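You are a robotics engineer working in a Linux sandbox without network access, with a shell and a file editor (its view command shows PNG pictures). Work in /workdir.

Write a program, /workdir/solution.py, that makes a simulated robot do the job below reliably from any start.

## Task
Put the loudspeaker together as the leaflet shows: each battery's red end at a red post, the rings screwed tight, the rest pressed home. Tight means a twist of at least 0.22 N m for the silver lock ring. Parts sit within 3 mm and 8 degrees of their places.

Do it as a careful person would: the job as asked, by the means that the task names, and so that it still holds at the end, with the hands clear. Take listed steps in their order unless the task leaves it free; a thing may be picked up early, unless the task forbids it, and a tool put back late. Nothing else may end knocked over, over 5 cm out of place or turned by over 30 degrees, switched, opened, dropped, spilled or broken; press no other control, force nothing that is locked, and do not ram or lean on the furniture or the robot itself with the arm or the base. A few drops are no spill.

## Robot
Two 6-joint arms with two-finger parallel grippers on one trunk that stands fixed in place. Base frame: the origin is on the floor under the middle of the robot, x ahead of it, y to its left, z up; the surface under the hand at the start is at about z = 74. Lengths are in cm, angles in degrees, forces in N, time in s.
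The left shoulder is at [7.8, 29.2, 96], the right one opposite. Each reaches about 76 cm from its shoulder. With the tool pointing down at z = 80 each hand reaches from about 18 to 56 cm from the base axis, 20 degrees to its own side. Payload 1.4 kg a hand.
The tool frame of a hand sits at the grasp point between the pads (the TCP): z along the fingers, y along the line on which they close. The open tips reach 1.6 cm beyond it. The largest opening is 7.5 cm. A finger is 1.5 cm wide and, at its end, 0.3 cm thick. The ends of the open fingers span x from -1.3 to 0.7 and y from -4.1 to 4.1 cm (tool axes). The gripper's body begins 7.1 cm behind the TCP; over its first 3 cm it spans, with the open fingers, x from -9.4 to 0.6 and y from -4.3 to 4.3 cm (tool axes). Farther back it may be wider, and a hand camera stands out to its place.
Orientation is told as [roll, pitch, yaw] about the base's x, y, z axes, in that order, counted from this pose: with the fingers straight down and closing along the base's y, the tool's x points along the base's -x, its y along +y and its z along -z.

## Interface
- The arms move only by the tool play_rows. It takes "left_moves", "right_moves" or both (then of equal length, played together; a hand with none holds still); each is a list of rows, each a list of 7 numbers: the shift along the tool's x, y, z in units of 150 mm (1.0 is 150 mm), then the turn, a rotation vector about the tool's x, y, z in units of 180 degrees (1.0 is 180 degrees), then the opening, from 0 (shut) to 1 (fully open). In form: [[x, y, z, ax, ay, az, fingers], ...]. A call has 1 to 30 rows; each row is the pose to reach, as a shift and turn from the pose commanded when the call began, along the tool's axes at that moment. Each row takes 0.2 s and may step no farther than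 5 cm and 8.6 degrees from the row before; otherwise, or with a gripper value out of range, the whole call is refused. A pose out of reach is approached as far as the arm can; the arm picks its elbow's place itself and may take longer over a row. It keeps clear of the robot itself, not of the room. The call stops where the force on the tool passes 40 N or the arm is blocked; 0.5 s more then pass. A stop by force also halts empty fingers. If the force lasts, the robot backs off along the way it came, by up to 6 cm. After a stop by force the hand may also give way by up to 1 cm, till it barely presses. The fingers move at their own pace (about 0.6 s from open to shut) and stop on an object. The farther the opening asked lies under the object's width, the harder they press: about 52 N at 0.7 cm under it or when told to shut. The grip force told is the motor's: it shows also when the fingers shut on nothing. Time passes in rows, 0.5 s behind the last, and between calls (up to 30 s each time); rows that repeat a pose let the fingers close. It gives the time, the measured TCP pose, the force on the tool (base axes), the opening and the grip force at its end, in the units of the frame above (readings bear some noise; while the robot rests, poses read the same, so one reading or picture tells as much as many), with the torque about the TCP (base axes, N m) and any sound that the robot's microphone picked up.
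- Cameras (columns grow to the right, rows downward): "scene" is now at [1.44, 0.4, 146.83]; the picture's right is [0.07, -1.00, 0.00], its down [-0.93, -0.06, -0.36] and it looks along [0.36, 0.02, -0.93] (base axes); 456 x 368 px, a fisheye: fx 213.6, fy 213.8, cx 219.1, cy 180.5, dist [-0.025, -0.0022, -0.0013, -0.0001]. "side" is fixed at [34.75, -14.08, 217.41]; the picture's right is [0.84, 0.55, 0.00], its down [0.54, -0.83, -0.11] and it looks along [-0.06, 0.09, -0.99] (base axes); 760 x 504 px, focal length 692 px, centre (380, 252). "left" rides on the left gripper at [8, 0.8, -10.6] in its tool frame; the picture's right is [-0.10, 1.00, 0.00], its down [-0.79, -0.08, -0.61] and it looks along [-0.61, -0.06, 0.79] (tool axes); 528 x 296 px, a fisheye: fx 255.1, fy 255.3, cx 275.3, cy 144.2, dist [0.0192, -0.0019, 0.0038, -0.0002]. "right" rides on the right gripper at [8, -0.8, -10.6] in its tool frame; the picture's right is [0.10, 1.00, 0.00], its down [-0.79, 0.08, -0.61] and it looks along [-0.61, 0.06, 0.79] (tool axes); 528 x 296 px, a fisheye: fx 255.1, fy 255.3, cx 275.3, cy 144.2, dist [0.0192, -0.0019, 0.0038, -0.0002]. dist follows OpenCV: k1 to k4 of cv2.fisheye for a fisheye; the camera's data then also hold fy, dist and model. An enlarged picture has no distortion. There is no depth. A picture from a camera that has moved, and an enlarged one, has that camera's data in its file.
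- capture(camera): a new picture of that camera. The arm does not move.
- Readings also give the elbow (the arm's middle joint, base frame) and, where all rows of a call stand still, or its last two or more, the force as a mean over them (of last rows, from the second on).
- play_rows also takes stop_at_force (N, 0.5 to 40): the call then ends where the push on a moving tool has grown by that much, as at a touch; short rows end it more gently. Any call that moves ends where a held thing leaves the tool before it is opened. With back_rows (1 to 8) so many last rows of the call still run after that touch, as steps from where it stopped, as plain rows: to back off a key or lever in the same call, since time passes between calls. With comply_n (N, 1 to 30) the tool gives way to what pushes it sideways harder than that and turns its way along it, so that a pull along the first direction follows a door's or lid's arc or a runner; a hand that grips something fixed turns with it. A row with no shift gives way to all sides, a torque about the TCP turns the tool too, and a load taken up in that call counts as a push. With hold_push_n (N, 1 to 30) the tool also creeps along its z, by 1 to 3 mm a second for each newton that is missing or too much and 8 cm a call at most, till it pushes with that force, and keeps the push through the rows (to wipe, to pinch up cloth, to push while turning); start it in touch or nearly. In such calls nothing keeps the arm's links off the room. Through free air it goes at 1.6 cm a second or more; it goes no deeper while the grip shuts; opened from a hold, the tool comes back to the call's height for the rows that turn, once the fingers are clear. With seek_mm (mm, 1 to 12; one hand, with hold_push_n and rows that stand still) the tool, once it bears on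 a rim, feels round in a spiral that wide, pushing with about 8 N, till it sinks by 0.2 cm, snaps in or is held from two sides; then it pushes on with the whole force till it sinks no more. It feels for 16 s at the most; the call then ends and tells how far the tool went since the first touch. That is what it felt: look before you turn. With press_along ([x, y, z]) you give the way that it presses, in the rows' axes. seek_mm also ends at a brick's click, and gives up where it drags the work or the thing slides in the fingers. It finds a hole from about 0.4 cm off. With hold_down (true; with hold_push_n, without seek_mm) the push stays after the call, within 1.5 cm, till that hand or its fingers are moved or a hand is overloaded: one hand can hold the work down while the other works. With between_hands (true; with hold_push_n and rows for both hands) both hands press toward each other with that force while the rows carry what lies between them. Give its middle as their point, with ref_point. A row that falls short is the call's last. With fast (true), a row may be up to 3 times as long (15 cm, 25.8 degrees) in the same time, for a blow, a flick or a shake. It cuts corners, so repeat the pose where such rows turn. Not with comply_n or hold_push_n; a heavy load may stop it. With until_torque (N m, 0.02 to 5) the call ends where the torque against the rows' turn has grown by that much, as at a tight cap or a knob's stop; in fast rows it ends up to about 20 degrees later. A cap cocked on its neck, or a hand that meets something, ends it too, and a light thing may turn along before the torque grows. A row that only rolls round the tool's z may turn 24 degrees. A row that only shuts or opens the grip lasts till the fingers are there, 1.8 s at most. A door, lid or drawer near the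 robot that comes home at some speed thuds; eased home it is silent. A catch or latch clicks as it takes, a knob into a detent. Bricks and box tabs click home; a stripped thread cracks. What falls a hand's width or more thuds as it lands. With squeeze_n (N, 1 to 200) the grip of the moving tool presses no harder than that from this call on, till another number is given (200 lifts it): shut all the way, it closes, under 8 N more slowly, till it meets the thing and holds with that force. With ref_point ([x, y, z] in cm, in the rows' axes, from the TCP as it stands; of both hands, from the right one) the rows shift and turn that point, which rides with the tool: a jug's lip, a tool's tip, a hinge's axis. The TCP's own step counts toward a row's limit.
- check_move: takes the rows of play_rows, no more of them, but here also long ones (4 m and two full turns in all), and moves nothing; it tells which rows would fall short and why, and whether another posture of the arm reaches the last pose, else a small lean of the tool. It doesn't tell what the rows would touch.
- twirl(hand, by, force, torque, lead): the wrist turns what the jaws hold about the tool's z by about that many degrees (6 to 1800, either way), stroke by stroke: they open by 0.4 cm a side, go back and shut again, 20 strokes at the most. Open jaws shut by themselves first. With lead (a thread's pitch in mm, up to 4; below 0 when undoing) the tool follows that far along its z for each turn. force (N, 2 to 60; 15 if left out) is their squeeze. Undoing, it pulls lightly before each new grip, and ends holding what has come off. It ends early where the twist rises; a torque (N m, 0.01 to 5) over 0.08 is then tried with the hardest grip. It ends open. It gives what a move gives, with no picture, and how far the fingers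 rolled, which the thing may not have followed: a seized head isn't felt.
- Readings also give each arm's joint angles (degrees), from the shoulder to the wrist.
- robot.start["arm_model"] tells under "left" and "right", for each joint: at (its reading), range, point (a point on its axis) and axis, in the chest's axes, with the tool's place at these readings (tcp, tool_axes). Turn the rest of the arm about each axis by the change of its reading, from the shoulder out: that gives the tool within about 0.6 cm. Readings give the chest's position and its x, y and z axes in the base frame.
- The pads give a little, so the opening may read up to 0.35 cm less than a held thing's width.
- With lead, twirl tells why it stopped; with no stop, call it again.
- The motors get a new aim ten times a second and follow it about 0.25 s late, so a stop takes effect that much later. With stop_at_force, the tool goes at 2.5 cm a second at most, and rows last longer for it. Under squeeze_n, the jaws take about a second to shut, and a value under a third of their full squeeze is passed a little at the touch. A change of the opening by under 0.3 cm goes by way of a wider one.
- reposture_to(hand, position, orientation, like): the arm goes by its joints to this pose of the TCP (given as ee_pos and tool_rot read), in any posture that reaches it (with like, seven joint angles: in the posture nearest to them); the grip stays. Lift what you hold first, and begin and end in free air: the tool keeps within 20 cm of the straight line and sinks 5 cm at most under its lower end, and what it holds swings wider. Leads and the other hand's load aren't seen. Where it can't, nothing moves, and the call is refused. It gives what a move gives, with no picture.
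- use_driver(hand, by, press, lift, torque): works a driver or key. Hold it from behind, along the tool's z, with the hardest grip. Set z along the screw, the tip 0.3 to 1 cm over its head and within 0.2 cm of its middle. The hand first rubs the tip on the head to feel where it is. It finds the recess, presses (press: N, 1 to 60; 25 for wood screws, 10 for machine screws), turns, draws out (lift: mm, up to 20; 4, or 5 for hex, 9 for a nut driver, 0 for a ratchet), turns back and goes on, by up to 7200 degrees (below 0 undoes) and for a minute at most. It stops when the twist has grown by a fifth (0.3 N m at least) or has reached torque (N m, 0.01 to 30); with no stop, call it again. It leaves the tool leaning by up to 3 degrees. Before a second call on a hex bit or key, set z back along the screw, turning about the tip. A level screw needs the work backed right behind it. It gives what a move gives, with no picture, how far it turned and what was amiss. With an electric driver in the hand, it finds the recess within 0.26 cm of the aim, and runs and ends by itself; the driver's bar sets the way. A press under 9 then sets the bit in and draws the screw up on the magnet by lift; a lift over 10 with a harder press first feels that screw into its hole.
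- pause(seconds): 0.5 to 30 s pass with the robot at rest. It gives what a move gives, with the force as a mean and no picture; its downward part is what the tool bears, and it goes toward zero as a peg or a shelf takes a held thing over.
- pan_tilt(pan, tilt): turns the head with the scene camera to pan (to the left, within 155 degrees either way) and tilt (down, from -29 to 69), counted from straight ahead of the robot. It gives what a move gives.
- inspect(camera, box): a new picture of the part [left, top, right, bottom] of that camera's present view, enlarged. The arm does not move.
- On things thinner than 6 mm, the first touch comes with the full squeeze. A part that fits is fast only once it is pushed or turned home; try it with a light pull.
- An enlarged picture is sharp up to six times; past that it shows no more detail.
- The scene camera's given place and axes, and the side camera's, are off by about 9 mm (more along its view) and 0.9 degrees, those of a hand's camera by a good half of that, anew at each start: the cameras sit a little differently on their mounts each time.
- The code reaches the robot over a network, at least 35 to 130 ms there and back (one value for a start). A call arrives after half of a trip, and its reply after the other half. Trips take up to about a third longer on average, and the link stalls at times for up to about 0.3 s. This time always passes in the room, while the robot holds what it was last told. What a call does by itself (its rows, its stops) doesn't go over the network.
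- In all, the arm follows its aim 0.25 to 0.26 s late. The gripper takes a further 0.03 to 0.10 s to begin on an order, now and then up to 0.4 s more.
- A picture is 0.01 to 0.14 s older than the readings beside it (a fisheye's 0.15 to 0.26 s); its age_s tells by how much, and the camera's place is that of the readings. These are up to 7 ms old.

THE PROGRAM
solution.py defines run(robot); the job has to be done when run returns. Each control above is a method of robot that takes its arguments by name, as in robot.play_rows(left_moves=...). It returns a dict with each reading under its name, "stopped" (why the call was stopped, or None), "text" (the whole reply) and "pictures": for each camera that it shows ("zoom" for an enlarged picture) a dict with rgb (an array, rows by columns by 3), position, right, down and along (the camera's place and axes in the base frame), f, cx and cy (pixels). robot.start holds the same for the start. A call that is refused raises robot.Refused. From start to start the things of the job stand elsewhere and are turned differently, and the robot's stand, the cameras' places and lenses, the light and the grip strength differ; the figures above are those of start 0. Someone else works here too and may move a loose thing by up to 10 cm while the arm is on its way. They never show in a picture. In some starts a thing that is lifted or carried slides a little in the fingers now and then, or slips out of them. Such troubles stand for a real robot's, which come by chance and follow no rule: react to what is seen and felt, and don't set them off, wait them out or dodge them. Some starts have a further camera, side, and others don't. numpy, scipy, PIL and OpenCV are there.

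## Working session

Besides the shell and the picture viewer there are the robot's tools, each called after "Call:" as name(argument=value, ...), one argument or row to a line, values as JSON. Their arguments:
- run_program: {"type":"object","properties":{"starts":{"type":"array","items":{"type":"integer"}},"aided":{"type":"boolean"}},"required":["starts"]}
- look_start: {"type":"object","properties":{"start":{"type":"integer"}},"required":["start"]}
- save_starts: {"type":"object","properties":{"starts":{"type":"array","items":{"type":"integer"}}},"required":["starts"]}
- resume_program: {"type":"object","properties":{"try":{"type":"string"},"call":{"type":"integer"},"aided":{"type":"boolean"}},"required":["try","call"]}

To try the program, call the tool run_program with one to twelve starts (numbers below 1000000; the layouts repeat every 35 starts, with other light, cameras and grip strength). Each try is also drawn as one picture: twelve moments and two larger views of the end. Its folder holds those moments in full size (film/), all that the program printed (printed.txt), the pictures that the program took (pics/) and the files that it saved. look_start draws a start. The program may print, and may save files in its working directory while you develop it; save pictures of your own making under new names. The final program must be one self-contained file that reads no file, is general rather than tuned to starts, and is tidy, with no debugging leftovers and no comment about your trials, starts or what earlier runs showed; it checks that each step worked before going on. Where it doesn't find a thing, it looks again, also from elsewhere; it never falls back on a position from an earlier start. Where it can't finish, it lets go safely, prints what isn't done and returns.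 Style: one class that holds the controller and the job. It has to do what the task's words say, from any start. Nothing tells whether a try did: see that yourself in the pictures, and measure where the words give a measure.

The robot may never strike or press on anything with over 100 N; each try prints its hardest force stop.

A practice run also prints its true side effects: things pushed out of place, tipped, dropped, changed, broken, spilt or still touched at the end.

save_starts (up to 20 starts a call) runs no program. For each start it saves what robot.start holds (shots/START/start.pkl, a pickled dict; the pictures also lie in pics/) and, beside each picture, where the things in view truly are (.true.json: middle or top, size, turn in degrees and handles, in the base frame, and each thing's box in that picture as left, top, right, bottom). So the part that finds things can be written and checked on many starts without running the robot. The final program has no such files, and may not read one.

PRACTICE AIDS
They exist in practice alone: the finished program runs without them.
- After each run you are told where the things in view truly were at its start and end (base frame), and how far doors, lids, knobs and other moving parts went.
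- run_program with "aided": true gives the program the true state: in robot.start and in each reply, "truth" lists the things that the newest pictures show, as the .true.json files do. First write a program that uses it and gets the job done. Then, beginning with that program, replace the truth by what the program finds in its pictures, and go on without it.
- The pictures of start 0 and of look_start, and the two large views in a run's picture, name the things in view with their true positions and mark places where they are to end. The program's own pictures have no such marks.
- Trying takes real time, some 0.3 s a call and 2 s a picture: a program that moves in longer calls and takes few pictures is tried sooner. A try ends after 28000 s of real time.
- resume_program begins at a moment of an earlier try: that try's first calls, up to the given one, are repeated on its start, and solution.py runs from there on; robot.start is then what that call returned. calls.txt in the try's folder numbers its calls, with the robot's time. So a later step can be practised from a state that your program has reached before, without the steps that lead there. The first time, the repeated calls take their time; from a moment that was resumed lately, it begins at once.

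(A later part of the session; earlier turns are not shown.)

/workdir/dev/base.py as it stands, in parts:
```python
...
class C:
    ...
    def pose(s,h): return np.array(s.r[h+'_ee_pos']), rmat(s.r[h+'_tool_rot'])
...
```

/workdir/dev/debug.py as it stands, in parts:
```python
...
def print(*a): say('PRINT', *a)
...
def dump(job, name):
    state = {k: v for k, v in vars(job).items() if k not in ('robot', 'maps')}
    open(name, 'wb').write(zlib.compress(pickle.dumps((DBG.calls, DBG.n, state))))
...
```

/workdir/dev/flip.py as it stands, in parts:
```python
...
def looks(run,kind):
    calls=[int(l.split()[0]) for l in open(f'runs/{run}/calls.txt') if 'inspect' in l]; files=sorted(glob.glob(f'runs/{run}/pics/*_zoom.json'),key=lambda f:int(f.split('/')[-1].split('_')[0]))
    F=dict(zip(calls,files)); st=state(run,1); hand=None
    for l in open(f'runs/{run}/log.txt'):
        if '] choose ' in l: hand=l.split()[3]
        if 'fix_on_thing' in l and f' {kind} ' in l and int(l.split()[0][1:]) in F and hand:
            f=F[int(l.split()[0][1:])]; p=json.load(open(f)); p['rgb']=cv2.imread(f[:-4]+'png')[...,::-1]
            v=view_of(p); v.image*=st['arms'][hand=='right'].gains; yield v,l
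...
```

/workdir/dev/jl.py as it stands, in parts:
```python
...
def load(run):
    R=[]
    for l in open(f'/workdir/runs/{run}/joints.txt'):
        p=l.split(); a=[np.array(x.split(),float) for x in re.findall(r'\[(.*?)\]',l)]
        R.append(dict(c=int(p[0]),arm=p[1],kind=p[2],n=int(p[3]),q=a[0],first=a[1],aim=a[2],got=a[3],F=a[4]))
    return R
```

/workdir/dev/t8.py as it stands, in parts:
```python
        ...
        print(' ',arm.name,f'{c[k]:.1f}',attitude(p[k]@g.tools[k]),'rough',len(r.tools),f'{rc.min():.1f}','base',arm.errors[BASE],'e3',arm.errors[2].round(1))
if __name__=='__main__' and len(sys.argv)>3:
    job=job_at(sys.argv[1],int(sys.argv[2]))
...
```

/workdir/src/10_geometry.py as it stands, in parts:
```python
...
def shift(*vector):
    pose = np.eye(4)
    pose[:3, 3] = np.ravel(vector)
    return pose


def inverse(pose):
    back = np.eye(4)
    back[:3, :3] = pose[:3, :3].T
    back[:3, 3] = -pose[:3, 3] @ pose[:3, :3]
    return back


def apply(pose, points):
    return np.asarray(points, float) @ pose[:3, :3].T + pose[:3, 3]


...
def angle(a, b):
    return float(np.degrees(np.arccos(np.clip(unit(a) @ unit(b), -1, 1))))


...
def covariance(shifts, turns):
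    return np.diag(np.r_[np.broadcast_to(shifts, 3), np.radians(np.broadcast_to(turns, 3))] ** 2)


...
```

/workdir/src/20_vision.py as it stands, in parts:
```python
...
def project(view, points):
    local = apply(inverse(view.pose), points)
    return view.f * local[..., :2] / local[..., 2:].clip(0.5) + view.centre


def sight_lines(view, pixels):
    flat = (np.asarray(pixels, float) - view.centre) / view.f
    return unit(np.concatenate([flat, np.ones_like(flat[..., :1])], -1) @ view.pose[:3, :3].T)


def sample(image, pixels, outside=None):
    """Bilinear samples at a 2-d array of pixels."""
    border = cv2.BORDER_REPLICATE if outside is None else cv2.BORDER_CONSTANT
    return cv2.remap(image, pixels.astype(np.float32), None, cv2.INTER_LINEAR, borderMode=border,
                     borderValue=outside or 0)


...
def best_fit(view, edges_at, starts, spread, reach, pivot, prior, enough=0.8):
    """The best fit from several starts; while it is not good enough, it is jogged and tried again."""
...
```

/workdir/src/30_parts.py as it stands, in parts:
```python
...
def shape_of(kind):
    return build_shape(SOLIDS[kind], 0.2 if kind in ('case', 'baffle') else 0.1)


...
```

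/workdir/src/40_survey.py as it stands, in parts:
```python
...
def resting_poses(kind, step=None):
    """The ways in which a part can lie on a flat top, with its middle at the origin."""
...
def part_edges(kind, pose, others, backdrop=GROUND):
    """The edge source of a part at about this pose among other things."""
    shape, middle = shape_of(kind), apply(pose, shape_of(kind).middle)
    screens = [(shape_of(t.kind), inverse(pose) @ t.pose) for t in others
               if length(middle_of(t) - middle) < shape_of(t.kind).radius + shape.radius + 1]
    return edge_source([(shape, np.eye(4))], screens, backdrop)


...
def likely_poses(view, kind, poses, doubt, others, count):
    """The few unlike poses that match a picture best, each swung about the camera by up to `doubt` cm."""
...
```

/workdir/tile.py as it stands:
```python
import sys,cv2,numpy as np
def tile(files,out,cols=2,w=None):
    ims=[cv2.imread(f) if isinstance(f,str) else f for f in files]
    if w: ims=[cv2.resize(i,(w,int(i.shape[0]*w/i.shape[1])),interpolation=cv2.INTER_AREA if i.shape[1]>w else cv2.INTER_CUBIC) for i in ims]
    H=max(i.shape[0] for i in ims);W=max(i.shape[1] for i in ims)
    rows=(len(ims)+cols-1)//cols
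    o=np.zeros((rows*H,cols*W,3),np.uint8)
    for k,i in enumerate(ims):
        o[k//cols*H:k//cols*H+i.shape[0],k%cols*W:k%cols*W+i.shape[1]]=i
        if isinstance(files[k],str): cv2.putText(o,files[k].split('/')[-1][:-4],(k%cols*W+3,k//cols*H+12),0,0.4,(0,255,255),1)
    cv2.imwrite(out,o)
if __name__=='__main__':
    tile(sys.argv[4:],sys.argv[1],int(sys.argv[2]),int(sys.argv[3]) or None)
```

```bash
cd /workdir; cat dev/debug.py; cat dev/sum.sh dev/brief.sh dev/sub.py; cat dev/flip.py; ls runs | tail -30
```

```text
# ======== development only
import time, pickle, os, traceback, zlib, base64
np.set_printoptions(precision=2, suppress=True, linewidth=250)
DBG = Record(n=0, truth=[], t=0, t0=time.time(), calls=0, cpu=time.process_time(), job=None, last={}, keep=False)
LOGF, JLOG = open('log.txt', 'w'), open('joints.txt', 'w')
_print = print
def say(*a):
    s = ' '.join(map(str, a))
    while '  ' in s: s = s.replace('  ', ' ')
    _print(f'[{DBG.calls} {DBG.t:.0f}s]', s.replace('[ ', '[').replace(' ]', ']'), file=LOGF, flush=True)
def print(*a): say('PRINT', *a)
def deg(six): return np.r_[six[:3], np.degrees(six[3:])]
def attitude(T): return f'lean {np.degrees(np.arcsin(-T[2, 0])):.0f} roll {np.degrees(np.arcsin(T[2, 1])):.0f} yaw {wrap(heading(T[:3, 1]) - 90):.0f}'
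class Spy:
    def __init__(s, robot):
        s.r = robot; s.Refused = robot.Refused; s.start = dict(robot.start)
        if 'left_ee_pos' not in s.start: s.start.update(s.pause(seconds=.5))
    def __getattr__(s, name):
        def call(**k):
            if time.time() - DBG.t0 > CFG.get('limit', 1e9): say('PRINT time limit'); raise SystemExit
            try: r = getattr(s.r, name)(**k)
            except s.Refused as e:
                DBG.calls += 1; say('  !! refused', name, str(e)[:200]); raise
            DBG.calls += 1; DBG.t = r.get('t', DBG.t)
            if 'left_ee_pos' in r: DBG.last = r
            if r.get('truth'): DBG.truth = r['truth']
            for line in r['text'].split('\n'):
                if any(w in line for w in ('heard', 'out of reach', 'stopped')): say('  !!', line[:160])
            return r
        return call
def overlay(view, edges_at, pose, tag):
    im = (255 * (view.image[..., ::-1].clip(0, 255) / 255) ** .7).astype(np.uint8).copy()
    im[view.usable < .5] //= 2
    e = moved_edges(edges_at, pose, view.pose[:3, 3]); keep, px, n, w = project_edges(view, e)
    for u in px[::2]: cv2.circle(im, (int(u[0] * 16), int(u[1] * 16)), 8, (0, 0, 255), -1, cv2.LINE_AA, 4)
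    cv2.putText(im, tag, (3, 14), 0, .5, (0, 255, 255)); return im
_fit = fit_pose; FITS = [[]]
def fit_pose(view, edges_at, *a, **k):
    r = _fit(view, edges_at, *a, **k)
    if len(FITS) > 1: FITS[-1].append((r, view, edges_at))
    return r
def watch(name, text, before=lambda *a, **k: None, picture=False):
    old = getattr(Assembler, name)
    def new(self, *a, **k):
        FITS.append([]); b = before(self, *a, **k); line = ''; out = None
        try:
            out = old(self, *a, **k)
            try: line = text(self, b, out, *a, **k)
            except Exception: line = 'LOGERR ' + traceback.format_exc()[-300:]
            return out
        except Setback as e: line = 'X'; raise
        finally:
            fits = FITS.pop()
            if picture and fits:
                r, view, edges_at = max(fits, key=lambda f: f[0].merit); DBG.n += 1
                line = f'#{DBG.n} sup {r.support:.2f} m {r.merit:.2f}/{len(fits)} ' + line
                cv2.imwrite(f'f{DBG.n:03d}.jpg', overlay(view, edges_at, r.pose, f'{DBG.n} c{DBG.calls} {name} {r.support:.2f}'))
            if line: say(name, line)
    setattr(Assembler, name, new)
def world():
    c = DBG.job.case.pose
    return shift(round((c[0, 3] - 2.2) / 5) * 5 + 2.2, round((c[1, 3] - .2) / 5) * 5 + .2, MAT) @ inverse(c)
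def truth_of(kind, near):
    c = [t for t in DBG.truth if kind in t['name']]; near = apply(world(), near)
    return min(c, key=lambda t: length(np.array(t['centre']) - near)) if c else None
def true_off(kind, near, point=None):
    t = truth_of(kind, near)
    return f"T {np.array(t['centre']) - apply(world(), near if point is None else point)} tilt {t['tilt']} yaw {t['yaw']}" if t else 'T-'
def rel(p): return apply(inverse(DBG.job.case.pose), p).round(1)
def fread(arm): return np.array(DBG.last.get(arm.name + '_ft_force')).round(0)
watch('calibrate_mount', lambda s, b, o, arm, op: f'{arm.name} {arm.mount[:3, 3]}', picture=True)
watch('calibrate', lambda s, b, o, arm: f'{arm.name} {arm.errors[:15]} gains {arm.gains}')
watch('fix_on_kit', lambda s, b, o, arm, *a: f'{arm.name} {"" if o else "FAILED"} jump {deg(motion_between((0, 0, 1.5), b, true_tool(arm)))}', lambda s, arm, *a: true_tool(arm), True)
watch('fix_in_hand', lambda s, b, o, arm: f'{arm.held.kind} w {arm.width} change {deg(motion_between(shape_of(arm.held.kind).middle, b, arm.held.grip))}', lambda s, arm: arm.held.grip, True)
watch('fix_on_thing', lambda s, b, o, arm, t, **k: f'{t.kind} change {deg(motion_between(shape_of(t.kind).middle, b, inverse(true_tool(arm)) @ t.pose))} tilt {angle(t.pose[:3, 2], Z):.0f} {true_off(t.kind, middle_of(t))}',
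      lambda s, arm, t, **k: inverse(true_tool(arm)) @ t.pose, True)
def _obs(s, b, o, arm, seat):
    t = arm.held; m = shape_of(t.kind).middle; pose = true_tool(arm) @ t.grip
    return f'OFF {deg(motion_between(m, seat, pose))} ' + true_off(t.kind, apply(pose, m), apply(seat, m))
watch('observe', _obs, picture=True)
watch('settle', lambda s, b, o, arm, goal, *a, **k: f'{o} err {deg(motion_between(a[3] if len(a) > 3 else (0, 0, 1.5), goal, true_tool(arm)))}')
watch('bear', lambda s, b, o, arm, goal, point, force, *a: f'{force:.0f}N {"SWAY" * (len(a) > 1)} h {o:.2f} off {motion_between(point, goal, true_tool(arm))[:2]} F {fread(arm)}')
def _plan(p): return f'{p.arm.name} cost {p.cost:.1f} w {p.width} {"final" if p.final else "STOPOVER"}{" ROUGH" * p.way.grasps.rough} from {rel(middle_of(p.thing))} tilt {angle(p.thing.pose[:3, 2], Z):.0f} pick {attitude(p.thing.pose @ p.spin @ p.grasp)} place {p.place is not None and attitude(p.place @ p.grasp)}'
watch('choose', lambda s, b, o, *a: _plan(o) + f' cpu {time.process_time() - b:.0f}', lambda *a: time.process_time())
watch('pick', lambda s, b, o, plan: 'None' if o is None else _plan(o))
watch('measure_seated', lambda s, b, o, arm, t, seat: f'{t.kind} {np.array(o)} snapped {t.snapped} {true_off(t.kind, apply(seat, shape_of(t.kind).middle))}', picture=True)
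watch('put_down', lambda s, b, o, arm, pose: f'done at {rel(pose[:3, 3])} tilt {angle(pose[:3, 2], Z):.0f} {attitude(true_tool(arm))}')
watch('renew_command', lambda s, b, o, arm: f'{arm.name} after {b[1]} moved {arm.joints - b[0]}' * bool(np.abs(arm.joints - b[0]).max() > .3), lambda s, arm: (arm.joints.copy(), arm.unchecked))
watch('survey', lambda s, b, o, k: f'{k} {[rel(middle_of(t)) for t in s.loose(k)]} cpu {time.process_time() - b:.0f}', lambda *a: time.process_time())
watch('press_plan', lambda s, b, o, *a: f'{o.arm.name} {o.cost:.1f} {attitude(o.tool)}')
watch('screw_plan', lambda s, b, o, *a: f'{o.arm.name} {o.cost:.1f} n {len(o.tools)} {attitude(o.tools[0])} .. {attitude(o.tools[-1])}' if np.isfinite(o.cost) else 'inf')
def _ringT(s, arm): return true_off('ring', apply(true_tool(arm), FINGERTIP), s.case.pose[:3, 3] + [0, 0, 4.75])
watch('turn_ring', lambda s, b, o, arm, tools: f'{len(tools)} twist {o:.2f} F {fread(arm)} M {DBG.last.get(arm.name + "_moment")} ' + _ringT(s, arm))
watch('tighten', lambda s, b, o, arm, tool, c, w: f'{o} wanted {w:.2f}')
def _found(s, b, o, *a, **k):
    out = []
    for t in s.things:
        if not t.seated:
            u = truth_of(t.kind, middle_of(t)); d = length(np.array(u['centre']) - apply(world(), middle_of(t))) if u else 99
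            if d > .5 or (t.kind != 'battery' and abs(u['tilt'] - angle(t.pose[:3, 2], Z)) > 8): out.append(f'WRONG {t.kind} {rel(middle_of(t))} d {d:.1f} tilt {angle(t.pose[:3, 2], Z):.0f}/{u and u["tilt"]}')
    return f'missing {[k for k in PARTS if s.missing(k)]} ' + ' | '.join(out) * bool(DBG.truth)
watch('search_bench', _found)
watch('find_case', lambda s, b, o: f'{s.case.pose[:3, 3]} yaw {heading(s.case.pose[:3, 0]):.1f} gains {s.head.gains}', picture=True)
watch('inspect_speaker', lambda s, b, o: f'{o}')
_aim = Assembler.aim
def aim(self, arm, aims, *a, **k):
    b = arm.joints.copy()
    try: return _aim(self, arm, aims, *a, **k)
    finally: _print(DBG.calls, arm.name[0], traceback.extract_stack(limit=2)[0].name, len(aims), 'from', b, 'first', np.array(aims[0]) - b, 'aim', np.array(aims[-1]) - b, 'got', arm.joints - b, 'F', fread(arm), file=JLOG, flush=True)
Assembler.aim = aim
def dump(job, name):
    state = {k: v for k, v in vars(job).items() if k not in ('robot', 'maps')}
    open(name, 'wb').write(zlib.compress(pickle.dumps((DBG.calls, DBG.n, state))))
_fit_part = Assembler.fit_part
def fit_part(self, kind, seat):
    i = [k for k, (_, s) in enumerate(self.steps) if s is seat][0]
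    dump(self, f'state{i}.pkl'); say(f'===== STEP {i} {kind} real {time.time() - DBG.t0:.0f} cpu {time.process_time() - DBG.cpu:.0f}')
    if i >= CFG.get('stop', 99): raise SystemExit
    return _fit_part(self, kind, seat)
Assembler.fit_part = fit_part
CFG = {}
def run(robot):
    spy = Spy(robot)
    try:
        if 'state' in CFG:
            job = Assembler.__new__(Assembler); DBG.calls, DBG.n, state = pickle.loads(zlib.decompress(base64.b64decode(CFG['state'])))
            vars(job).update(state); job.robot = spy; job.remap(); job.prepare = lambda: None; job.note(spy.start)
        else: job = Assembler(spy)
        DBG.job = job
        CFG.get('main', Assembler.assemble)(job)
    except SystemExit: pass
    except Exception: say('CRASH', traceback.format_exc()); _print('CRASH')
    say(f'END real {time.time() - DBG.t0:.0f} cpu {time.process_time() - DBG.cpu:.0f}')
#!/bin/sh
# sum.sh RUNPREFIX : one block per start with steps and setbacks
for d in /workdir/runs/$1_*; do echo "## $(basename $d) $(grep -c STEP $d/log.txt) steps $(tail -1 $d/log.txt)"; grep -h "PRINT\|CRASH\|Error\|LOGERR\|WRONG\|missing \['\|refused\|stopped\|pop\|crack\|thud\|STOPOVER" $d/log.txt | grep -v "^\[[0-9]* [0-9]*s\] pick" | sed 's/ [0-9]*s\]/]/; s/PRINT Setback://' | cut -c1-${W:-110} | head -${N:-8}; done
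#!/bin/sh
# brief.sh RUN [from] [to] : condensed log ; X=regex to leave out
f=/workdir/runs/$1/log.txt
awk -v a=${2:-0} -v b=${3:-99999} '/^\[[0-9]/{n=substr($1,2)+0} n>=a && n<=b' $f | grep -v "${X:-fix_on_kit\|calibrate}" | sed 's/ [0-9]*s\]/]/; s/\([ []-*\)0\./\1./g; s/\(settle [0-9]*\) err \[\([^ ]* [^ ]* [^ ]*\).*/\1 \2/' | cut -c1-${W:-150}
def sub(f,a,b,n=1):
    f='/workdir/'+f; s=open(f).read(); assert a in s,(f,a); open(f,'w').write(s.replace(a,b,n))
def between(f,a,b,new):
    f='/workdir/'+f; s=open(f).read(); i=s.index(a); j=s.index(b,i) if b else len(s); open(f,'w').write(s[:i]+new+s[j:])
exec(open('dev/inhand.py').read())
def looks(run,kind):
    calls=[int(l.split()[0]) for l in open(f'runs/{run}/calls.txt') if 'inspect' in l]; files=sorted(glob.glob(f'runs/{run}/pics/*_zoom.json'),key=lambda f:int(f.split('/')[-1].split('_')[0]))
    F=dict(zip(calls,files)); st=state(run,1); hand=None
    for l in open(f'runs/{run}/log.txt'):
        if '] choose ' in l: hand=l.split()[3]
        if 'fix_on_thing' in l and f' {kind} ' in l and int(l.split()[0][1:]) in F and hand:
            f=F[int(l.split()[0][1:])]; p=json.load(open(f)); p['rgb']=cv2.imread(f[:-4]+'png')[...,::-1]
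            v=view_of(p); v.image*=st['arms'][hand=='right'].gains; yield v,l
kind=sys.argv[1]; S=shape_of(kind); ims=[]
for run in sys.argv[3:]:
    for v,l in list(looks(run,kind))[::int(sys.argv[2])][:2]:
        d=sight_lines(v,(264,264)); pt=v.pose[:3,3]+d*(76.1-v.pose[2,3])/d[2]; fits=[]
        for p in likely_poses(v,kind,[shift(pt+d*k)@r for r in resting_poses(kind,45) for k in(-9,-7,-5,-3,-1.5,0,1.5,3,5)],2,[],3):
            fits.append(best_fit(v,part_edges(kind,p,[]),[p],covariance(2,6),.25,S.middle,p,.8))
        a=max(fits,key=lambda f:f.support); p=turned_over(kind,a.pose); b=best_fit(v,part_edges(kind,p,[]),[p],covariance(2,6),.2,S.middle,p,.75)
        a,b=sorted([a,b],key=lambda f:-evidence(f)); t=f'{evidence(a)-evidence(b):.1f}>{.2+.02*b.length:.1f} s{a.support:.2f}/{b.support:.2f} t{angle(a.pose[:3,2],Z):.0f}/'+l.split(' tilt ')[-1].split()[0]
        if kind=='bumper':
            e=apply(inverse(a.pose),v.pose[:3,3]); zs=np.arange(2.2,3.1,.02); g=sample(contrast_image(v,.7).mean(2),project(v,apply(a.pose,[[(x,.8*np.sign(e[1]),z) for x in np.linspace(-2,2,30)] for z in zs]))).mean(1); g-=ndimage.median_filter(g,15); t+=f' z{zs[g.argmin()]:.2f} {g.min():.2f}'
        print(run[4:],l.split()[0],t,end=' | '); ims.append(cv2.resize(draw(v,[(part_edges(kind,a.pose,[]),a.pose)],.6,text=t),(264,264)))
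while len(ims)%6: ims.append(ims[0]*0)
cv2.imwrite('v.png',np.vstack([np.hstack(ims[k:k+6]) for k in range(0,min(len(ims),24),6)]))
015_start7
016_start10
016_start15
016_start7
017_start0
017_start1
017_start11
017_start12
017_start13
017_start14
017_start16
017_start3
017_start5
017_start7
017_start8
017_start9
018_start0
018_start9
019_start10
019_start12
019_start14
019_start15
019_start17
019_start18
019_start19
019_start2
019_start3
019_start4
019_start6
019_start7
```

```bash
cd /workdir; W=170 dev/brief.sh 019_start2 515 562; echo; W=170 dev/brief.sh 019_start7 545 592
```

```text
[517] fix_in_hand #154 sup .76 m .76/1 grille w 4.58 change [-.05 -.01 -.09 -.24 .3 -.38]
[517] pick left cost 9.7 w 4.7 final from [-22. 32.2 -.2] tilt 14 pick lean 11 roll -2 yaw 108 place lean 24 roll 0 yaw 1
[519] observe #156 sup .76 m .75/1 OFF [-.39 -.37 1.77 -.31 .05 .46] T [-.4 -.3 1.77] tilt 1 yaw -67.0
[520] settle 1 .05 -.02 .24
[521] observe #158 sup .77 m .77/1 OFF [.35 -.14 1.67 .66 -1.55 .26] T [.3 -.1 1.37] tilt 1 yaw -67.0
[522] settle 1 -.07 .04 -.31
[523] observe #160 sup .74 m .74/1 OFF [.07 -.07 .72 1.01 -.81 .29] T [.1 . .67] tilt 1 yaw -67.0
[527] settle 4 -.05 -.03 -.04
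[528] observe #162 sup .74 m .74/1 OFF [.14 -.11 1.04 .84 -1.22 .58] T [.2 -.1 1.07] tilt 1 yaw -66.0
[530] bear 0N h .30 off [.02 -.1] F [-4. . 2.]
[531] bear 2N h .23 off [-.01 -.11] F [-. -. 5.]
[532] bear 4N h .21 off [-.03 -.12] F [-2. . 8.]
[534] observe #164 sup .74 m .74/1 OFF [.01 -.23 .34 -.12 -.32 -.18] T [-. -.2 .37] tilt 0 yaw -67.0
[538] measure_seated #166 sup .66 m .61/10 grille [.25 .14 3.3] snapped False T [-. -.1 .27] tilt 3 yaw -67.0
[538] press_plan left .5 lean 25 roll 0 yaw -50
[538] press_plan right 5.2 lean 50 roll 0 yaw 40
[544] settle 3 -.12 .06 -.13
[546] bear 0N h .40 off [-.06 -.07] F [10. -2. 5.]
[547] bear 2N h .29 off [-.09 -.03] F [2. . 7.]
[548] bear 2N h .27 off [-.08 -.02] F [2. . 7.]
[549] bear 4N h .26 off [-.11 .02] F [2. -. 10.]
[550] bear 7N h .27 off [-.13 .04] F [3. -1. 12.]
[551] bear 10N h .21 off [-.19 .02] F [-5. 2. 15.]
[552] bear 14N h .17 off [-.22 .09] F [3. -. 20.]
[556] measure_seated #169 sup .67 m .67/10 grille [.03 .05 .51] snapped False T [-. . .17] tilt 0 yaw -62.0
[556] ===== STEP 9 grille real 2787 cpu 401
[556] choose right cost 13.4 w 4.7 final from [-15.2 -32.5 -.6] tilt 1 pick lean 30 roll 1 yaw 71 place lean 30 roll 0 yaw 31 cpu 0
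[560] fix_on_thing #170 sup .61 m .61/29 grille change [.06 .18 .02 -.38 .42 .72] tilt 2 T [.1 -.05 .] tilt 0 yaw 73.0
[562] fix_on_thing #171 sup .49 m .49/8 grille change [.04 .01 -. .1 .11 -.14] tilt 1 T [.11 -.05 .] tilt 0 yaw 73.0

[548] settle 6 .05 .1 .14
[550] fix_in_hand #155 sup .62 m .60/11 grille w 4.53 change [-.04 -.01 .21 -2.6 -10.7 -1.81]
[550] observe #157 sup .77 m .77/1 OFF [.11 .34 1.17 -8.22 -7.87 1.87] T [.2 .4 .97] tilt 26 yaw -162.0
[555] settle 4 .04 -.03 .
[556] observe #159 sup .84 m .83/1 OFF [.19 .17 1.12 .02 -.98 .04] T [.2 .2 1.07] tilt 16 yaw -164.0
[557] settle 1 -.01 -.01 -.09
[558] observe #161 sup .84 m .84/1 OFF [.16 .14 1.11 .17 -1.23 .5] T [.2 .2 1.07] tilt 16 yaw -164.0
[560] bear 0N h .55 off [.01 .12] F [4. 2. 2.]
[561] bear 2N h .47 off [-.13 .19] F [-. -1. 5.]
[562] bear 1N SWAY h .40 off [-.04 -.15] F [-2. -1. 2.]
[563] bear 4N h .26 off [-.15 -.14] F [5. -. 9.]
[564] bear 4N h .24 off [-.15 -.11] F [4. -. 9.]
[566] observe #163 sup .90 m .89/1 OFF [.07 -.22 .34 .72 .63 -.55] T [.1 -.1 .27] tilt 13 yaw -165.0
[570] measure_seated #165 sup .64 m .60/10 grille [.21 .46 1.44] snapped False T [.1 -.2 .17] tilt 9 yaw -165.0
[570] press_plan left 2.2 lean 10 roll 0 yaw -120
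[570] press_plan right .3 lean 20 roll 0 yaw 50
[576] settle 3 -.03 -.05 .12
[578] bear 0N h .43 off [.03 -.08] F [7. 7. 3.]
[579] bear 2N h .31 off [-.04 -.09] F [4. 5. 9.]
[580] bear 2N h .30 off [-.02 -.11] F [-2. -1. 6.]
[581] bear 4N h .33 off [-.06 -.11] F [2. 2. 10.]
[582] bear 7N h .34 off [-.08 -.14] F [. . 12.]
[583] bear 10N h .34 off [-.13 -.14] F [-6. -5. 14.]
[584] bear 14N h .37 off [-.18 -.17] F [-5. -5. 17.]
[588] measure_seated #168 sup .78 m .76/4 grille [.13 .07 .39] snapped False T [. .1 .17] tilt 0 yaw -167.0
[588] ===== STEP 9 grille real 2878 cpu 338
[588] choose right cost 12.9 w 4.7 final from [-22.6 -20.3 1.1] tilt 15 pick lean -12 roll -8 yaw 6 place lean -0 roll 0 yaw -0 cpu 0
[591] fix_on_thing #169 sup .67 m .65/23 grille change [.09 -.31 .6 -1.5 -.99 -.32] tilt 13 T [.14 .08 -.4] tilt 20 yaw 135.0
```

```bash
cd /workdir; for r in runs/019_* runs/017_* runs/018_* runs/016_*; do awk -v r=$(basename $r) '/STEP .* grille/{on=1; s=""; next} /STEP/{if(on) print r, s; on=0} on&&/bear/{s=s" "$4"/"($5=="SWAY"?"S"$7:$6)} on&&/heard/{s=s" <"$NF">"} on&&/press_plan/{if(s!~/P$/) s=s" P"} on&&/measure_seated/{s=s" M"$9","$10","$11} /STEP .* grille/{}' $r/log.txt; done 2>/dev/null | cut -c1-230 | head -50; grep -m3 "measure_seated" runs/019_start2/log.txt
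```

```text
019_start10  0N/0.27 0N/0.17 2N/0.15 4N/0.13 Mgrille,[0.04,0.22 P <snap> Mgrille,[0.19,-0.01
019_start12  0N/0.15 2N/0.02 2N/-0.04 4N/-0.10 Mgrille,[0.08,0.16 P <snap> Mgrille,[0.08,-0.1
019_start14  0N/0.39 2N/0.27 2N/0.23 4N/0.23 MX,, P MX,, <snap> 0N/0.16 Mgrille,[0.14,0.04
019_start15  <snap> 0N/0.09 Mgrille,[0.08,0.34
019_start17  <snap> 0N/-0.03 Mgrille,[0.08,-0.11
019_start18  0N/0.31 2N/0.26 4N/0.25 Mgrille,[0.12,0.09 P <snap> 0N/0.36 Mgrille,[0.19,-0.02
019_start19  0N/0.34 2N/0.28 4N/0.23 Mgrille,[0.07,0.16 P <snap> Mgrille,[0.08,0.01
019_start2  <snap> 0N/0.08 Mgrille,[0.17,0.03
019_start3  <snap> 0N/0.06 Mgrille,[0.13,-0.
019_start4  <snap> 0N/0.07 Mgrille,[0.14,0.
019_start6  <snap> 0N/-0.06 Mgrille,[0.08,-0.09
019_start7  0N/0.76 0N/0.48 0N/0.24 0N/-0.18 0N/-0.30 0N/-0.49 0N/-0.49 2N/-0.48 P Mgrille,[0.12,0.09 P <snap> 0N/0.12 Mgrille,[0.18,-0.13
017_start0  0N/0.09 <snap> 2N/-0.04 Mgrille,[0.02,-0.03
017_start1  0N/0.38 2N/0.28 2N/S0.28 4N/0.28 4N/S0.29 7N/0.28 7N/S0.28 10N/0.30 10N/S0.28 0N/0.49 2N/0.48 2N/S0.49 4N/0.47 4N/S0.44 7N/0.44 7N/S0.38 10N/0.41 10N/S0.41 0N/0.20 0N/0.51 2N/0.80 0N/0.44 2N/0.31 2N/0.27 2N/S0.28 4N/0.
017_start11  0N/0.43 2N/0.27 2N/0.27 2N/S0.27 4N/0.26 4N/S0.25 7N/0.21 7N/S0.21 10N/0.17 0N/0.41 2N/0.25 2N/0.23 2N/S0.27 4N/0.22 4N/S0.23 7N/0.20 7N/S0.20 10N/0.18 0N/0.27 2N/0.21 2N/S0.25 4N/0.18 7N/0.19 10N/0.16 0N/0.49 2N/0.33
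017_start13  0N/0.28 2N/0.17 2N/0.14 4N/0.08 7N/0.05 10N/-0.05 Mgrille,[0.15,0.33 P 0N/0.48 <snap> 2N/0.15 Mgrille,[0.02,0.07
017_start14  0N/0.23 2N/0.13 2N/0.11 4N/0.12 7N/0.07 10N/0.07 0N/0.56 2N/0.42 2N/0.38 2N/S0.45 4N/0.37 4N/S0.37 7N/0.35 7N/S0.34 10N/0.27 10N/S0.21 0N/0.63 2N/0.55 0N/0.28 2N/0.21 2N/S0.22 4N/0.17 7N/0.13 10N/0.13 0N/0.30 2N/0.17 
017_start16  0N/0.41 2N/0.37 2N/S0.41 4N/0.30 4N/0.27 4N/S0.30 7N/0.24 7N/S0.24 10N/0.24 10N/S0.25 0N/0.35 2N/0.26 2N/S0.29 4N/0.20 7N/0.16 10N/0.15 0N/0.52 2N/0.45 2N/S0.49 4N/0.40 4N/S0.38 7N/0.31 7N/S0.31 10N/0.29 10N/S0.30 0N/
017_start3  0N/0.27 2N/0.19 4N/0.16 <snap> 7N/-0.01 Mgrille,[0.04,0.05
017_start5  <snap> 0N/0.05 Mgrille,[0.11,-0.05
017_start8  0N/0.22 2N/0.15 <snap> 4N/0.12 <pop> 0N/0.60 2N/0.50 2N/0.48 2N/S0.52 4N/0.50 4N/S0.50 7N/0.49 7N/S0.49 10N/0.50 0N/0.50 2N/0.41 2N/S0.40 4N/0.39 4N/S0.39 7N/0.38 7N/S0.35 10N/0.33 10N/S0.28 Mgrille,[0.02,0.08 P <snap>
017_start9  0N/0.20 <snap> 2N/-0.04 Mgrille,[0.01,0.05
016_start10  0N/0.64 2N/0.55 0N/0.47 0N/0.41 2N/0.36 2N/S0.35 4N/0.32 4N/S0.32 <snap> 7N/0.07 Mgrille,[0.18,0.24
016_start15  <snap> 0N/-0.03 Mgrille,[0.12,0.3
[53 138s] measure_seated #22 sup 0.76 m 0.73/4 battery [0.03 0.61 1.12] snapped False T [-0.1 0.09 0.6] tilt 14 yaw -90.0
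[70 167s] measure_seated #25 sup 0.91 m 0.87/4 battery [0.23 0.2 0.75] snapped True T [0. 0.09 0.] tilt 28 yaw -90.0
[112 232s] measure_seated #40 sup 0.82 m 0.78/4 battery [0.06 0.78 0.66] snapped False T [-0.1 0.03 0.7] tilt 35 yaw -91.0
```

```bash
cd /workdir; cat > dev/snaps.py <<'E'
import sys,glob,re,collections
R=collections.defaultdict(list)
for d in sorted(sum([glob.glob(f'runs/{p}_*') for p in sys.argv[1:]],[])):
    kind=None; s=''; t0=0
    def flush(t):
        if kind: R[kind].append((d[5:].replace('_start','/'),s,t-t0))
    for l in open(d+'/log.txt'):
        m=re.match(r'\[(\d+) (\d+)s\] (.*)',l)
        if not m: continue
        t=int(m[2]); l=m[3]
        if 'STEP' in l or l.startswith('END'): flush(t); kind=l.split()[3] if 'STEP' in l else None; s=''; t0=t; f=0
        elif l.startswith('bear'): f=l.split()[1][:-1]; s+=('' if s.endswith(f) else ' '+f)
        elif 'heard' in l: s+=' <'+l.split('heard:')[1].strip()+'>'
        elif 'blocked' in l: s+=' B'
        elif l.startswith('press_plan') and not s.endswith('P'): s+=' P'
        elif l.startswith('pick') : s+=' G'
        elif 'Setback' in l: s+=' X'
        elif l.startswith('put_down'): s+=' D'
for k,v in R.items():
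    print('==',k,len(v),'median t',sorted(x[2] for x in v)[len(v)//2],'mean',sum(x[2] for x in v)//len(v))
    for r,s,t in v:
        ok=s.rfind('snap')>s.rfind('pop')
        if k in('board','woofer','ring'): 
            if 'pop' in s or 'snap' in s: print('  ',r,t,s[:150])
        elif not ok or 'B' in s or s.count('pop')>s.count('snap')-1 or (k=='tweeter' and '-v' in sys.argv): print('  ',r,t,'' if ok else 'NOSNAP',s[-130:])
E
python3 dev/snaps.py 019 -v; grep -h "joint 4\|joint [0-9] at" runs/019_*/log.txt | head -5
```

```text
== battery 24 median t 93 mean 122
   019/3 199   G 0 2 1 P 0 X P 0 2 4 7 10 <snap> B
== board 12 median t 50 mean 61
== baffle 12 median t 65 mean 72
== woofer 24 median t 64 mean 78
== ring 24 median t 204 mean 205
== grille 24 median t 79 mean 96
   019/2 111 NOSNAP  G 0 2 4 P 0 2 4 7 10 14
   019/7 105 NOSNAP  G 0 2 1 4 P 0 2 4 7 10 14
== tweeter 24 median t 82 mean 144
   019/10 86   G 0 2 1 4 P 0 2 4 <snap> 7
   019/10 81   G 0 2 P 0 2 4 7 <snap> 10
   019/12 67   G 0 2 4 7 <snap> 10
   019/12 1155 NOSNAP  <thud, thud> G X G X X X G X X X X G X X X
   019/14 91   G 0 2 1 4 P 0 2 4 7 <snap> 10
   019/14 80   G 0 2 4 <snap> 7
   019/15 82   G 0 2 4 7 P 0 2 <snap> 4
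   019/15 66   G 0 2 4 <snap> 7
   019/17 52   G 0 2 4 7 <snap> 10
   019/17 55   G 0 2 1 4 7 <snap> 10
   019/18 82   G 0 2 1 4 7 P 0 2 4 <snap> 7
   019/18 77   G 0 2 P 0 2 4 7 <snap> B
   019/19 185   G 0 2 D G 0 2 4 7 P 0 2 4 7 <snap> 7
   019/19 59   G 0 2 <snap> 4
   019/2 81   G 0 2 4 7 <snap> 10
   019/2 98   G 0 2 4 <snap> 7
   019/3 149   G 0 2 1 4 P 0 2 4 7 B P 0 2 4 B X P 0 2 4 <snap> B
   019/3 238   G X X X G 0 2 1 4 B P 0 2 4 <snap> B
   019/4 190   G X G 0 2 1 0 2 1 P 0 2 4 7 10 B P 0 2 4 7 10 <snap> 14
   019/4 163   X G 0 2 D G 0 2 1 4 7 P 0 2 4 7 <snap> 10
   019/6 127   G 0 2 D G 0 2 4 <snap> 7
   019/6 56   G 0 2 4 7 <snap> 7
   019/7 65   G 0 2 4 7 <snap> 10
   019/7 72   G 0 2 1 4 <snap> 7
== tube 11 median t 102 mean 111
   019/3 15 NOSNAP  X X X X X X X X X X X X X X
== knob 10 median t 61 mean 58
== bumper 20 median t 137 mean 182
   019/14 551 NOSNAP  G G 0 2 D G 0 2 1 0 2 1 0 2 1 0 2 1 0 2 1 0 2 1 X 0 2 D G G 0 2 D G 0 2 1 0 2 1 0 2 1 0 2 1 0 2 1 0 2 1 X 0
   019/18 326 NOSNAP  G G 0 2 1 0 2 1 0 2 1 0 2 1 0 2 1 0 2 1 X 0 2 D G 0 <snap> 2 <pop>
   019/4 629 NOSNAP  G G X G G 0 2 D G 0 2 <snap> 2 <pop> P X P X G X G X X X G X G X X
[610 1169s]  !! right hand out of reach, approached as far as the arm can: row 6 (row 6: joint 4 at its end (1 is at the shoulder); short by 0.2 cm and 3.0 degrees)
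[612 1171s]  !! right hand out of reach, approached as far as the arm can: row 2 (row 2: joint 4 at its end (1 is at the shoulder); short by 1.1 cm and 3.0 degrees)
[614 1173s]  !! right hand out of reach, approached as far as the arm can: row 1 (row 1: joint 4 at its end (1 is at the shoulder); short by 0.9 cm and 0.0 degrees)
[616 1176s]  !! right hand out of reach, approached as far as the arm can: row 3 (row 3: joint 4 at its end (1 is at the shoulder); short by 0.5 cm and 2.0 degrees)
```

```bash
cd /workdir; cat dev/inhand.py; ls runs/019_start14/pics | head -5; ls runs/019_start14/pics | wc -l; grep -h "fix_on_thing.* bumper " runs/019_*/log.txt runs/017_*/log.txt | wc -l;  grep -H "fix_on_thing.* bumper " runs/019_*/log.txt runs/017_*/log.txt | sed 's/runs.//; s/.log.txt//; s/change.*\] tilt \([0-9]*\) T/t\1/' | awk '{print $1,$4,$6,$10,$(NF-2),$NF}' | grep -v " t[0-5] 0 " | column -c 200 | head -60
```

```text
exec(open('dev/off.py').read())
import zlib
def state(run,i):
    return pickle.loads(zlib.decompress(open(f'runs/{run}/state{i}.pkl','rb').read()))[2]
def shots(run,word,kind):
    calls=[int(l.split()[0]) for l in open(f'runs/{run}/calls.txt') if 'inspect' in l]; files=sorted(glob.glob(f'runs/{run}/pics/*_zoom.json'),key=lambda f:int(f.split('/')[-1].split('_')[0]))
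    F=dict(zip(calls,files)); st=state(run,1); hand=None
    for l in open(f'runs/{run}/log.txt'):
        if '] choose ' in l: hand=l.split()[3]
        if word in l and f' {kind} ' in l and int(l.split()[0][1:]) in F:
            f=F[int(l.split()[0][1:])]; p=json.load(open(f)); p['rgb']=cv2.imread(f[:-4]+'png')[...,::-1]
            arm=st['arms'][hand=='right']; v=seen_from(view_of(p),arm.mount); v.image*=arm.gains
            w=float(l.split(' w ')[1].split()[0]); mask_convex(v,gripper_pieces(w),3); yield v,l
def compare(kind,models,guesses,runs):
    S=[build_shape(m,.1) for m in models]; ims=[]
    for run in runs:
        for v,l in shots(run,'fix_in_hand',kind):
            E=edge_source([(S[0],np.eye(4))],backdrop=AIR); m=S[0].middle
            st=search_pose(v,E,guesses,m,S[0].radius,2.0,.06)[:4]
            f0=max((best_fit(v,E,[p],covariance(1,10),.2,m,p) for p in st),key=lambda f:f.support); out=f'{run[4:]} {apply(f0.pose,m)}'
            sight=unit(apply(f0.pose,m)-v.pose[:3,3])
            for s in S:
                E=edge_source([(s,np.eye(4))],backdrop=AIR); f=best_fit(v,E,[f0.pose],covariance(1,10),.15,m,f0.pose,.99)
                d=apply(f.pose,m)-apply(f0.pose,m); out+=f' | {f.support:.2f} far {d@sight:.2f} side {length(d-sight*(d@sight)):.2f}'
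            print(out); ims.append(draw(v,[(E,f.pose)],1))
    return ims
000_left.json
000_left.png
000_right.json
000_right.png
000_scene.json
590
143bash: column: command not found
```

```bash
cd /workdir; cat dev/off.py | head -30; cat > dev/flipset.py <<'E'
exec(open('dev/flip.py').read().split("kind=sys.argv[1]")[0])
kind='bumper'; S=shape_of(kind); out=[]; part_=int(sys.argv[1]); n=0
for run in sorted(glob.glob('runs/019_*')+glob.glob('runs/017_*')+glob.glob('runs/016_*')):
    run=run[5:]
    try: L=list(looks(run,kind))
    except Exception as e: print(run,e); continue
    up=0
    for v,l in L:
        tt=l.split(' tilt ')[-1].split()[0] if ' T [' in l else '?'
        if tt in('0','1'):
            up+=1
            if up%4!=1: continue
        n+=1
        if n%2!=part_: continue
        d=sight_lines(v,(264,264)); pt=v.pose[:3,3]+d*(76.1-v.pose[2,3])/d[2]; fits=[]
        for p in likely_poses(v,kind,[shift(pt+d*k)@r for r in resting_poses(kind,20) for k in(-5,-3,-1.5,0,1.5,3)],2,[],3):
            fits.append(best_fit(v,part_edges(kind,p,[]),[p],covariance(2,6),.25,S.middle,p,.8))
        a=max(fits,key=lambda f:f.support); v.blurred={}; v.image=v.image.clip(0,255).astype(np.uint8)
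        out.append((run,l.split()[0],tt,v,a.pose,a.support))
pickle.dump(out,open(f'dev/flipset{part_}.pkl','wb')); print(len(out))
E
export OMP_NUM_THREADS=1 OPENBLAS_NUM_THREADS=1; (time python3 dev/flipset.py 0) > /tmp/f0 2>&1 & (python3 dev/flipset.py 1 > /tmp/f1 2>&1); wait; cat /tmp/f0 /tmp/f1
```

```text
import pickle,json,time,sys,glob
for f in sorted(glob.glob('/workdir/src/[1-8]*.py')):
    pass
exec(compile(''.join(open(f).read() for f in sorted(glob.glob('/workdir/src/*.py'))),'solution.py','exec'))
np.set_printoptions(precision=2,suppress=True,linewidth=170)
sys.path.insert(0,'/workdir')
from tile import tile
def from_truth(t,K):
    kind=t['name'].split()[-1]; s=shape_of(kind); c=np.array(t['centre'])
    if kind=='battery': R=turn(Z,t['yaw'])@turn(Y,90)
    elif kind in('board','baffle'): R=turn(Z,t['yaw']+90)
    else:
        R=turn(Z,t['yaw']+90*(kind=='bumper')); d=c-K; out=np.array([np.sign(d[0]+7),0,0]) if abs(d[0]+7)-14.5>abs(d[1])-30 else np.array([0,np.sign(d[1]),0])
        R=R@turn(X,t['tilt']) if kind=='bumper' and t['tilt']>60 else turn(np.cross(Z,out),t['tilt'])@R
    return new_thing(kind,shift(c)@R@shift(-s.middle),covariance(.3,3))
def attitude(T): return f'lean {np.degrees(np.arcsin(-T[2, 0])):.0f} roll {np.degrees(np.arcsin(T[2, 1])):.0f} yaw {wrap(heading(T[:3, 1]) - 90):.0f}'
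def truths(s):
    th={}
    for f in glob.glob(f'/workdir/shots/{s}/pics/*.true.json'):
        for t in json.load(open(f))['things']: th[(t['name'],tuple(t['centre']))]=t
    return list(th.values())
def offline(s):
    job=Assembler(Record(start=pickle.load(open(f'/workdir/shots/{s}/start.pkl','rb')))); T=truths(s)
    b=[t['centre'] for t in T if 'board' in t['name']][0]; K=np.array((b[0]+17.8,b[1],MAT)); job.things=[from_truth(t,K) for t in T]
    job.case=new_thing('case',shift(K)); job.things.append(job.case); job.ground=ground_map(shift(K),shift(K+[15,0,0]))
    job.steps=[(kind,shift(K)@seat) for kind,spec in PARTS.items() for seat in spec.seats]
    for t in job.things[:-1]: t.pose=grounded(t.kind,t.pose,job.resting_heights())
    return job
def draw(view,items,s=1.5,gamma=.7,text=''):
    im=cv2.resize((255*(view.image[...,::-1].clip(0,255)/255)**gamma).astype(np.uint8),None,fx=s,fy=s,interpolation=cv2.INTER_CUBIC)
59

real	4m30.689s
user	4m26.133s
sys	0m1.872s
60
```

```bash
cd /workdir; cat > dev/flip2.py <<'E'
exec(open('dev/inhand.py').read())
D=pickle.load(open('dev/flipset0.pkl','rb'))+pickle.load(open('dev/flipset1.pkl','rb'))
for d in D: d[3].image=d[3].image.astype(np.float32)
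S=shape_of('bumper')
def face(view,pose,origin,u,v,nu,nv):
    g=np.array(origin)+np.linspace(-1,1,nu)[None,:,None]*np.array(u)+np.linspace(-1,1,nv)[:,None,None]*np.array(v)
    return project(view,apply(pose,g))
if __name__=='__main__' and len(sys.argv)>1:
    ims=[]; sel=[d for d in D if d[2] not in('0','1') and d[5]>.5]
    print(len(sel))
    for run,c,tt,v,pose,sup in sel[int(sys.argv[1]):][:24]:
        e=apply(inverse(pose),v.pose[:3,3]); s=np.sign(e[1]); zf=3.2*(e[2]>1.6)
        a=sample(v.image,face(v,pose,(0,.8*s,1.6),(3.1,0,0),(0,0,1.8),124,72)); b=sample(v.image,face(v,pose,(0,0,zf),(3.1,0,0),(0,1,0),124,40))
        im=np.vstack([a,b])[...,::-1].clip(0,255).astype(np.uint8); im=np.hstack([cv2.resize(v.image[...,::-1].clip(0,255).astype(np.uint8),(168,168),interpolation=cv2.INTER_AREA),cv2.resize(im,None,fx=1.5,fy=1.5)]).copy()
        cv2.putText(im,f'{run[4:].replace("start","")}{c} {tt} s{sup:.2f} z{zf:.0f} a{angle(e-S.middle,Z):.0f}',(2,11),0,.4,(255,255,0)); ims.append(im)
    while len(ims)%4: ims.append(ims[0]*0)
    cv2.imwrite('v.png',np.vstack([np.hstack(ims[k:k+4]) for k in range(0,len(ims),4)]))
E
python3 dev/flip2.py 0
```

```text
91
```

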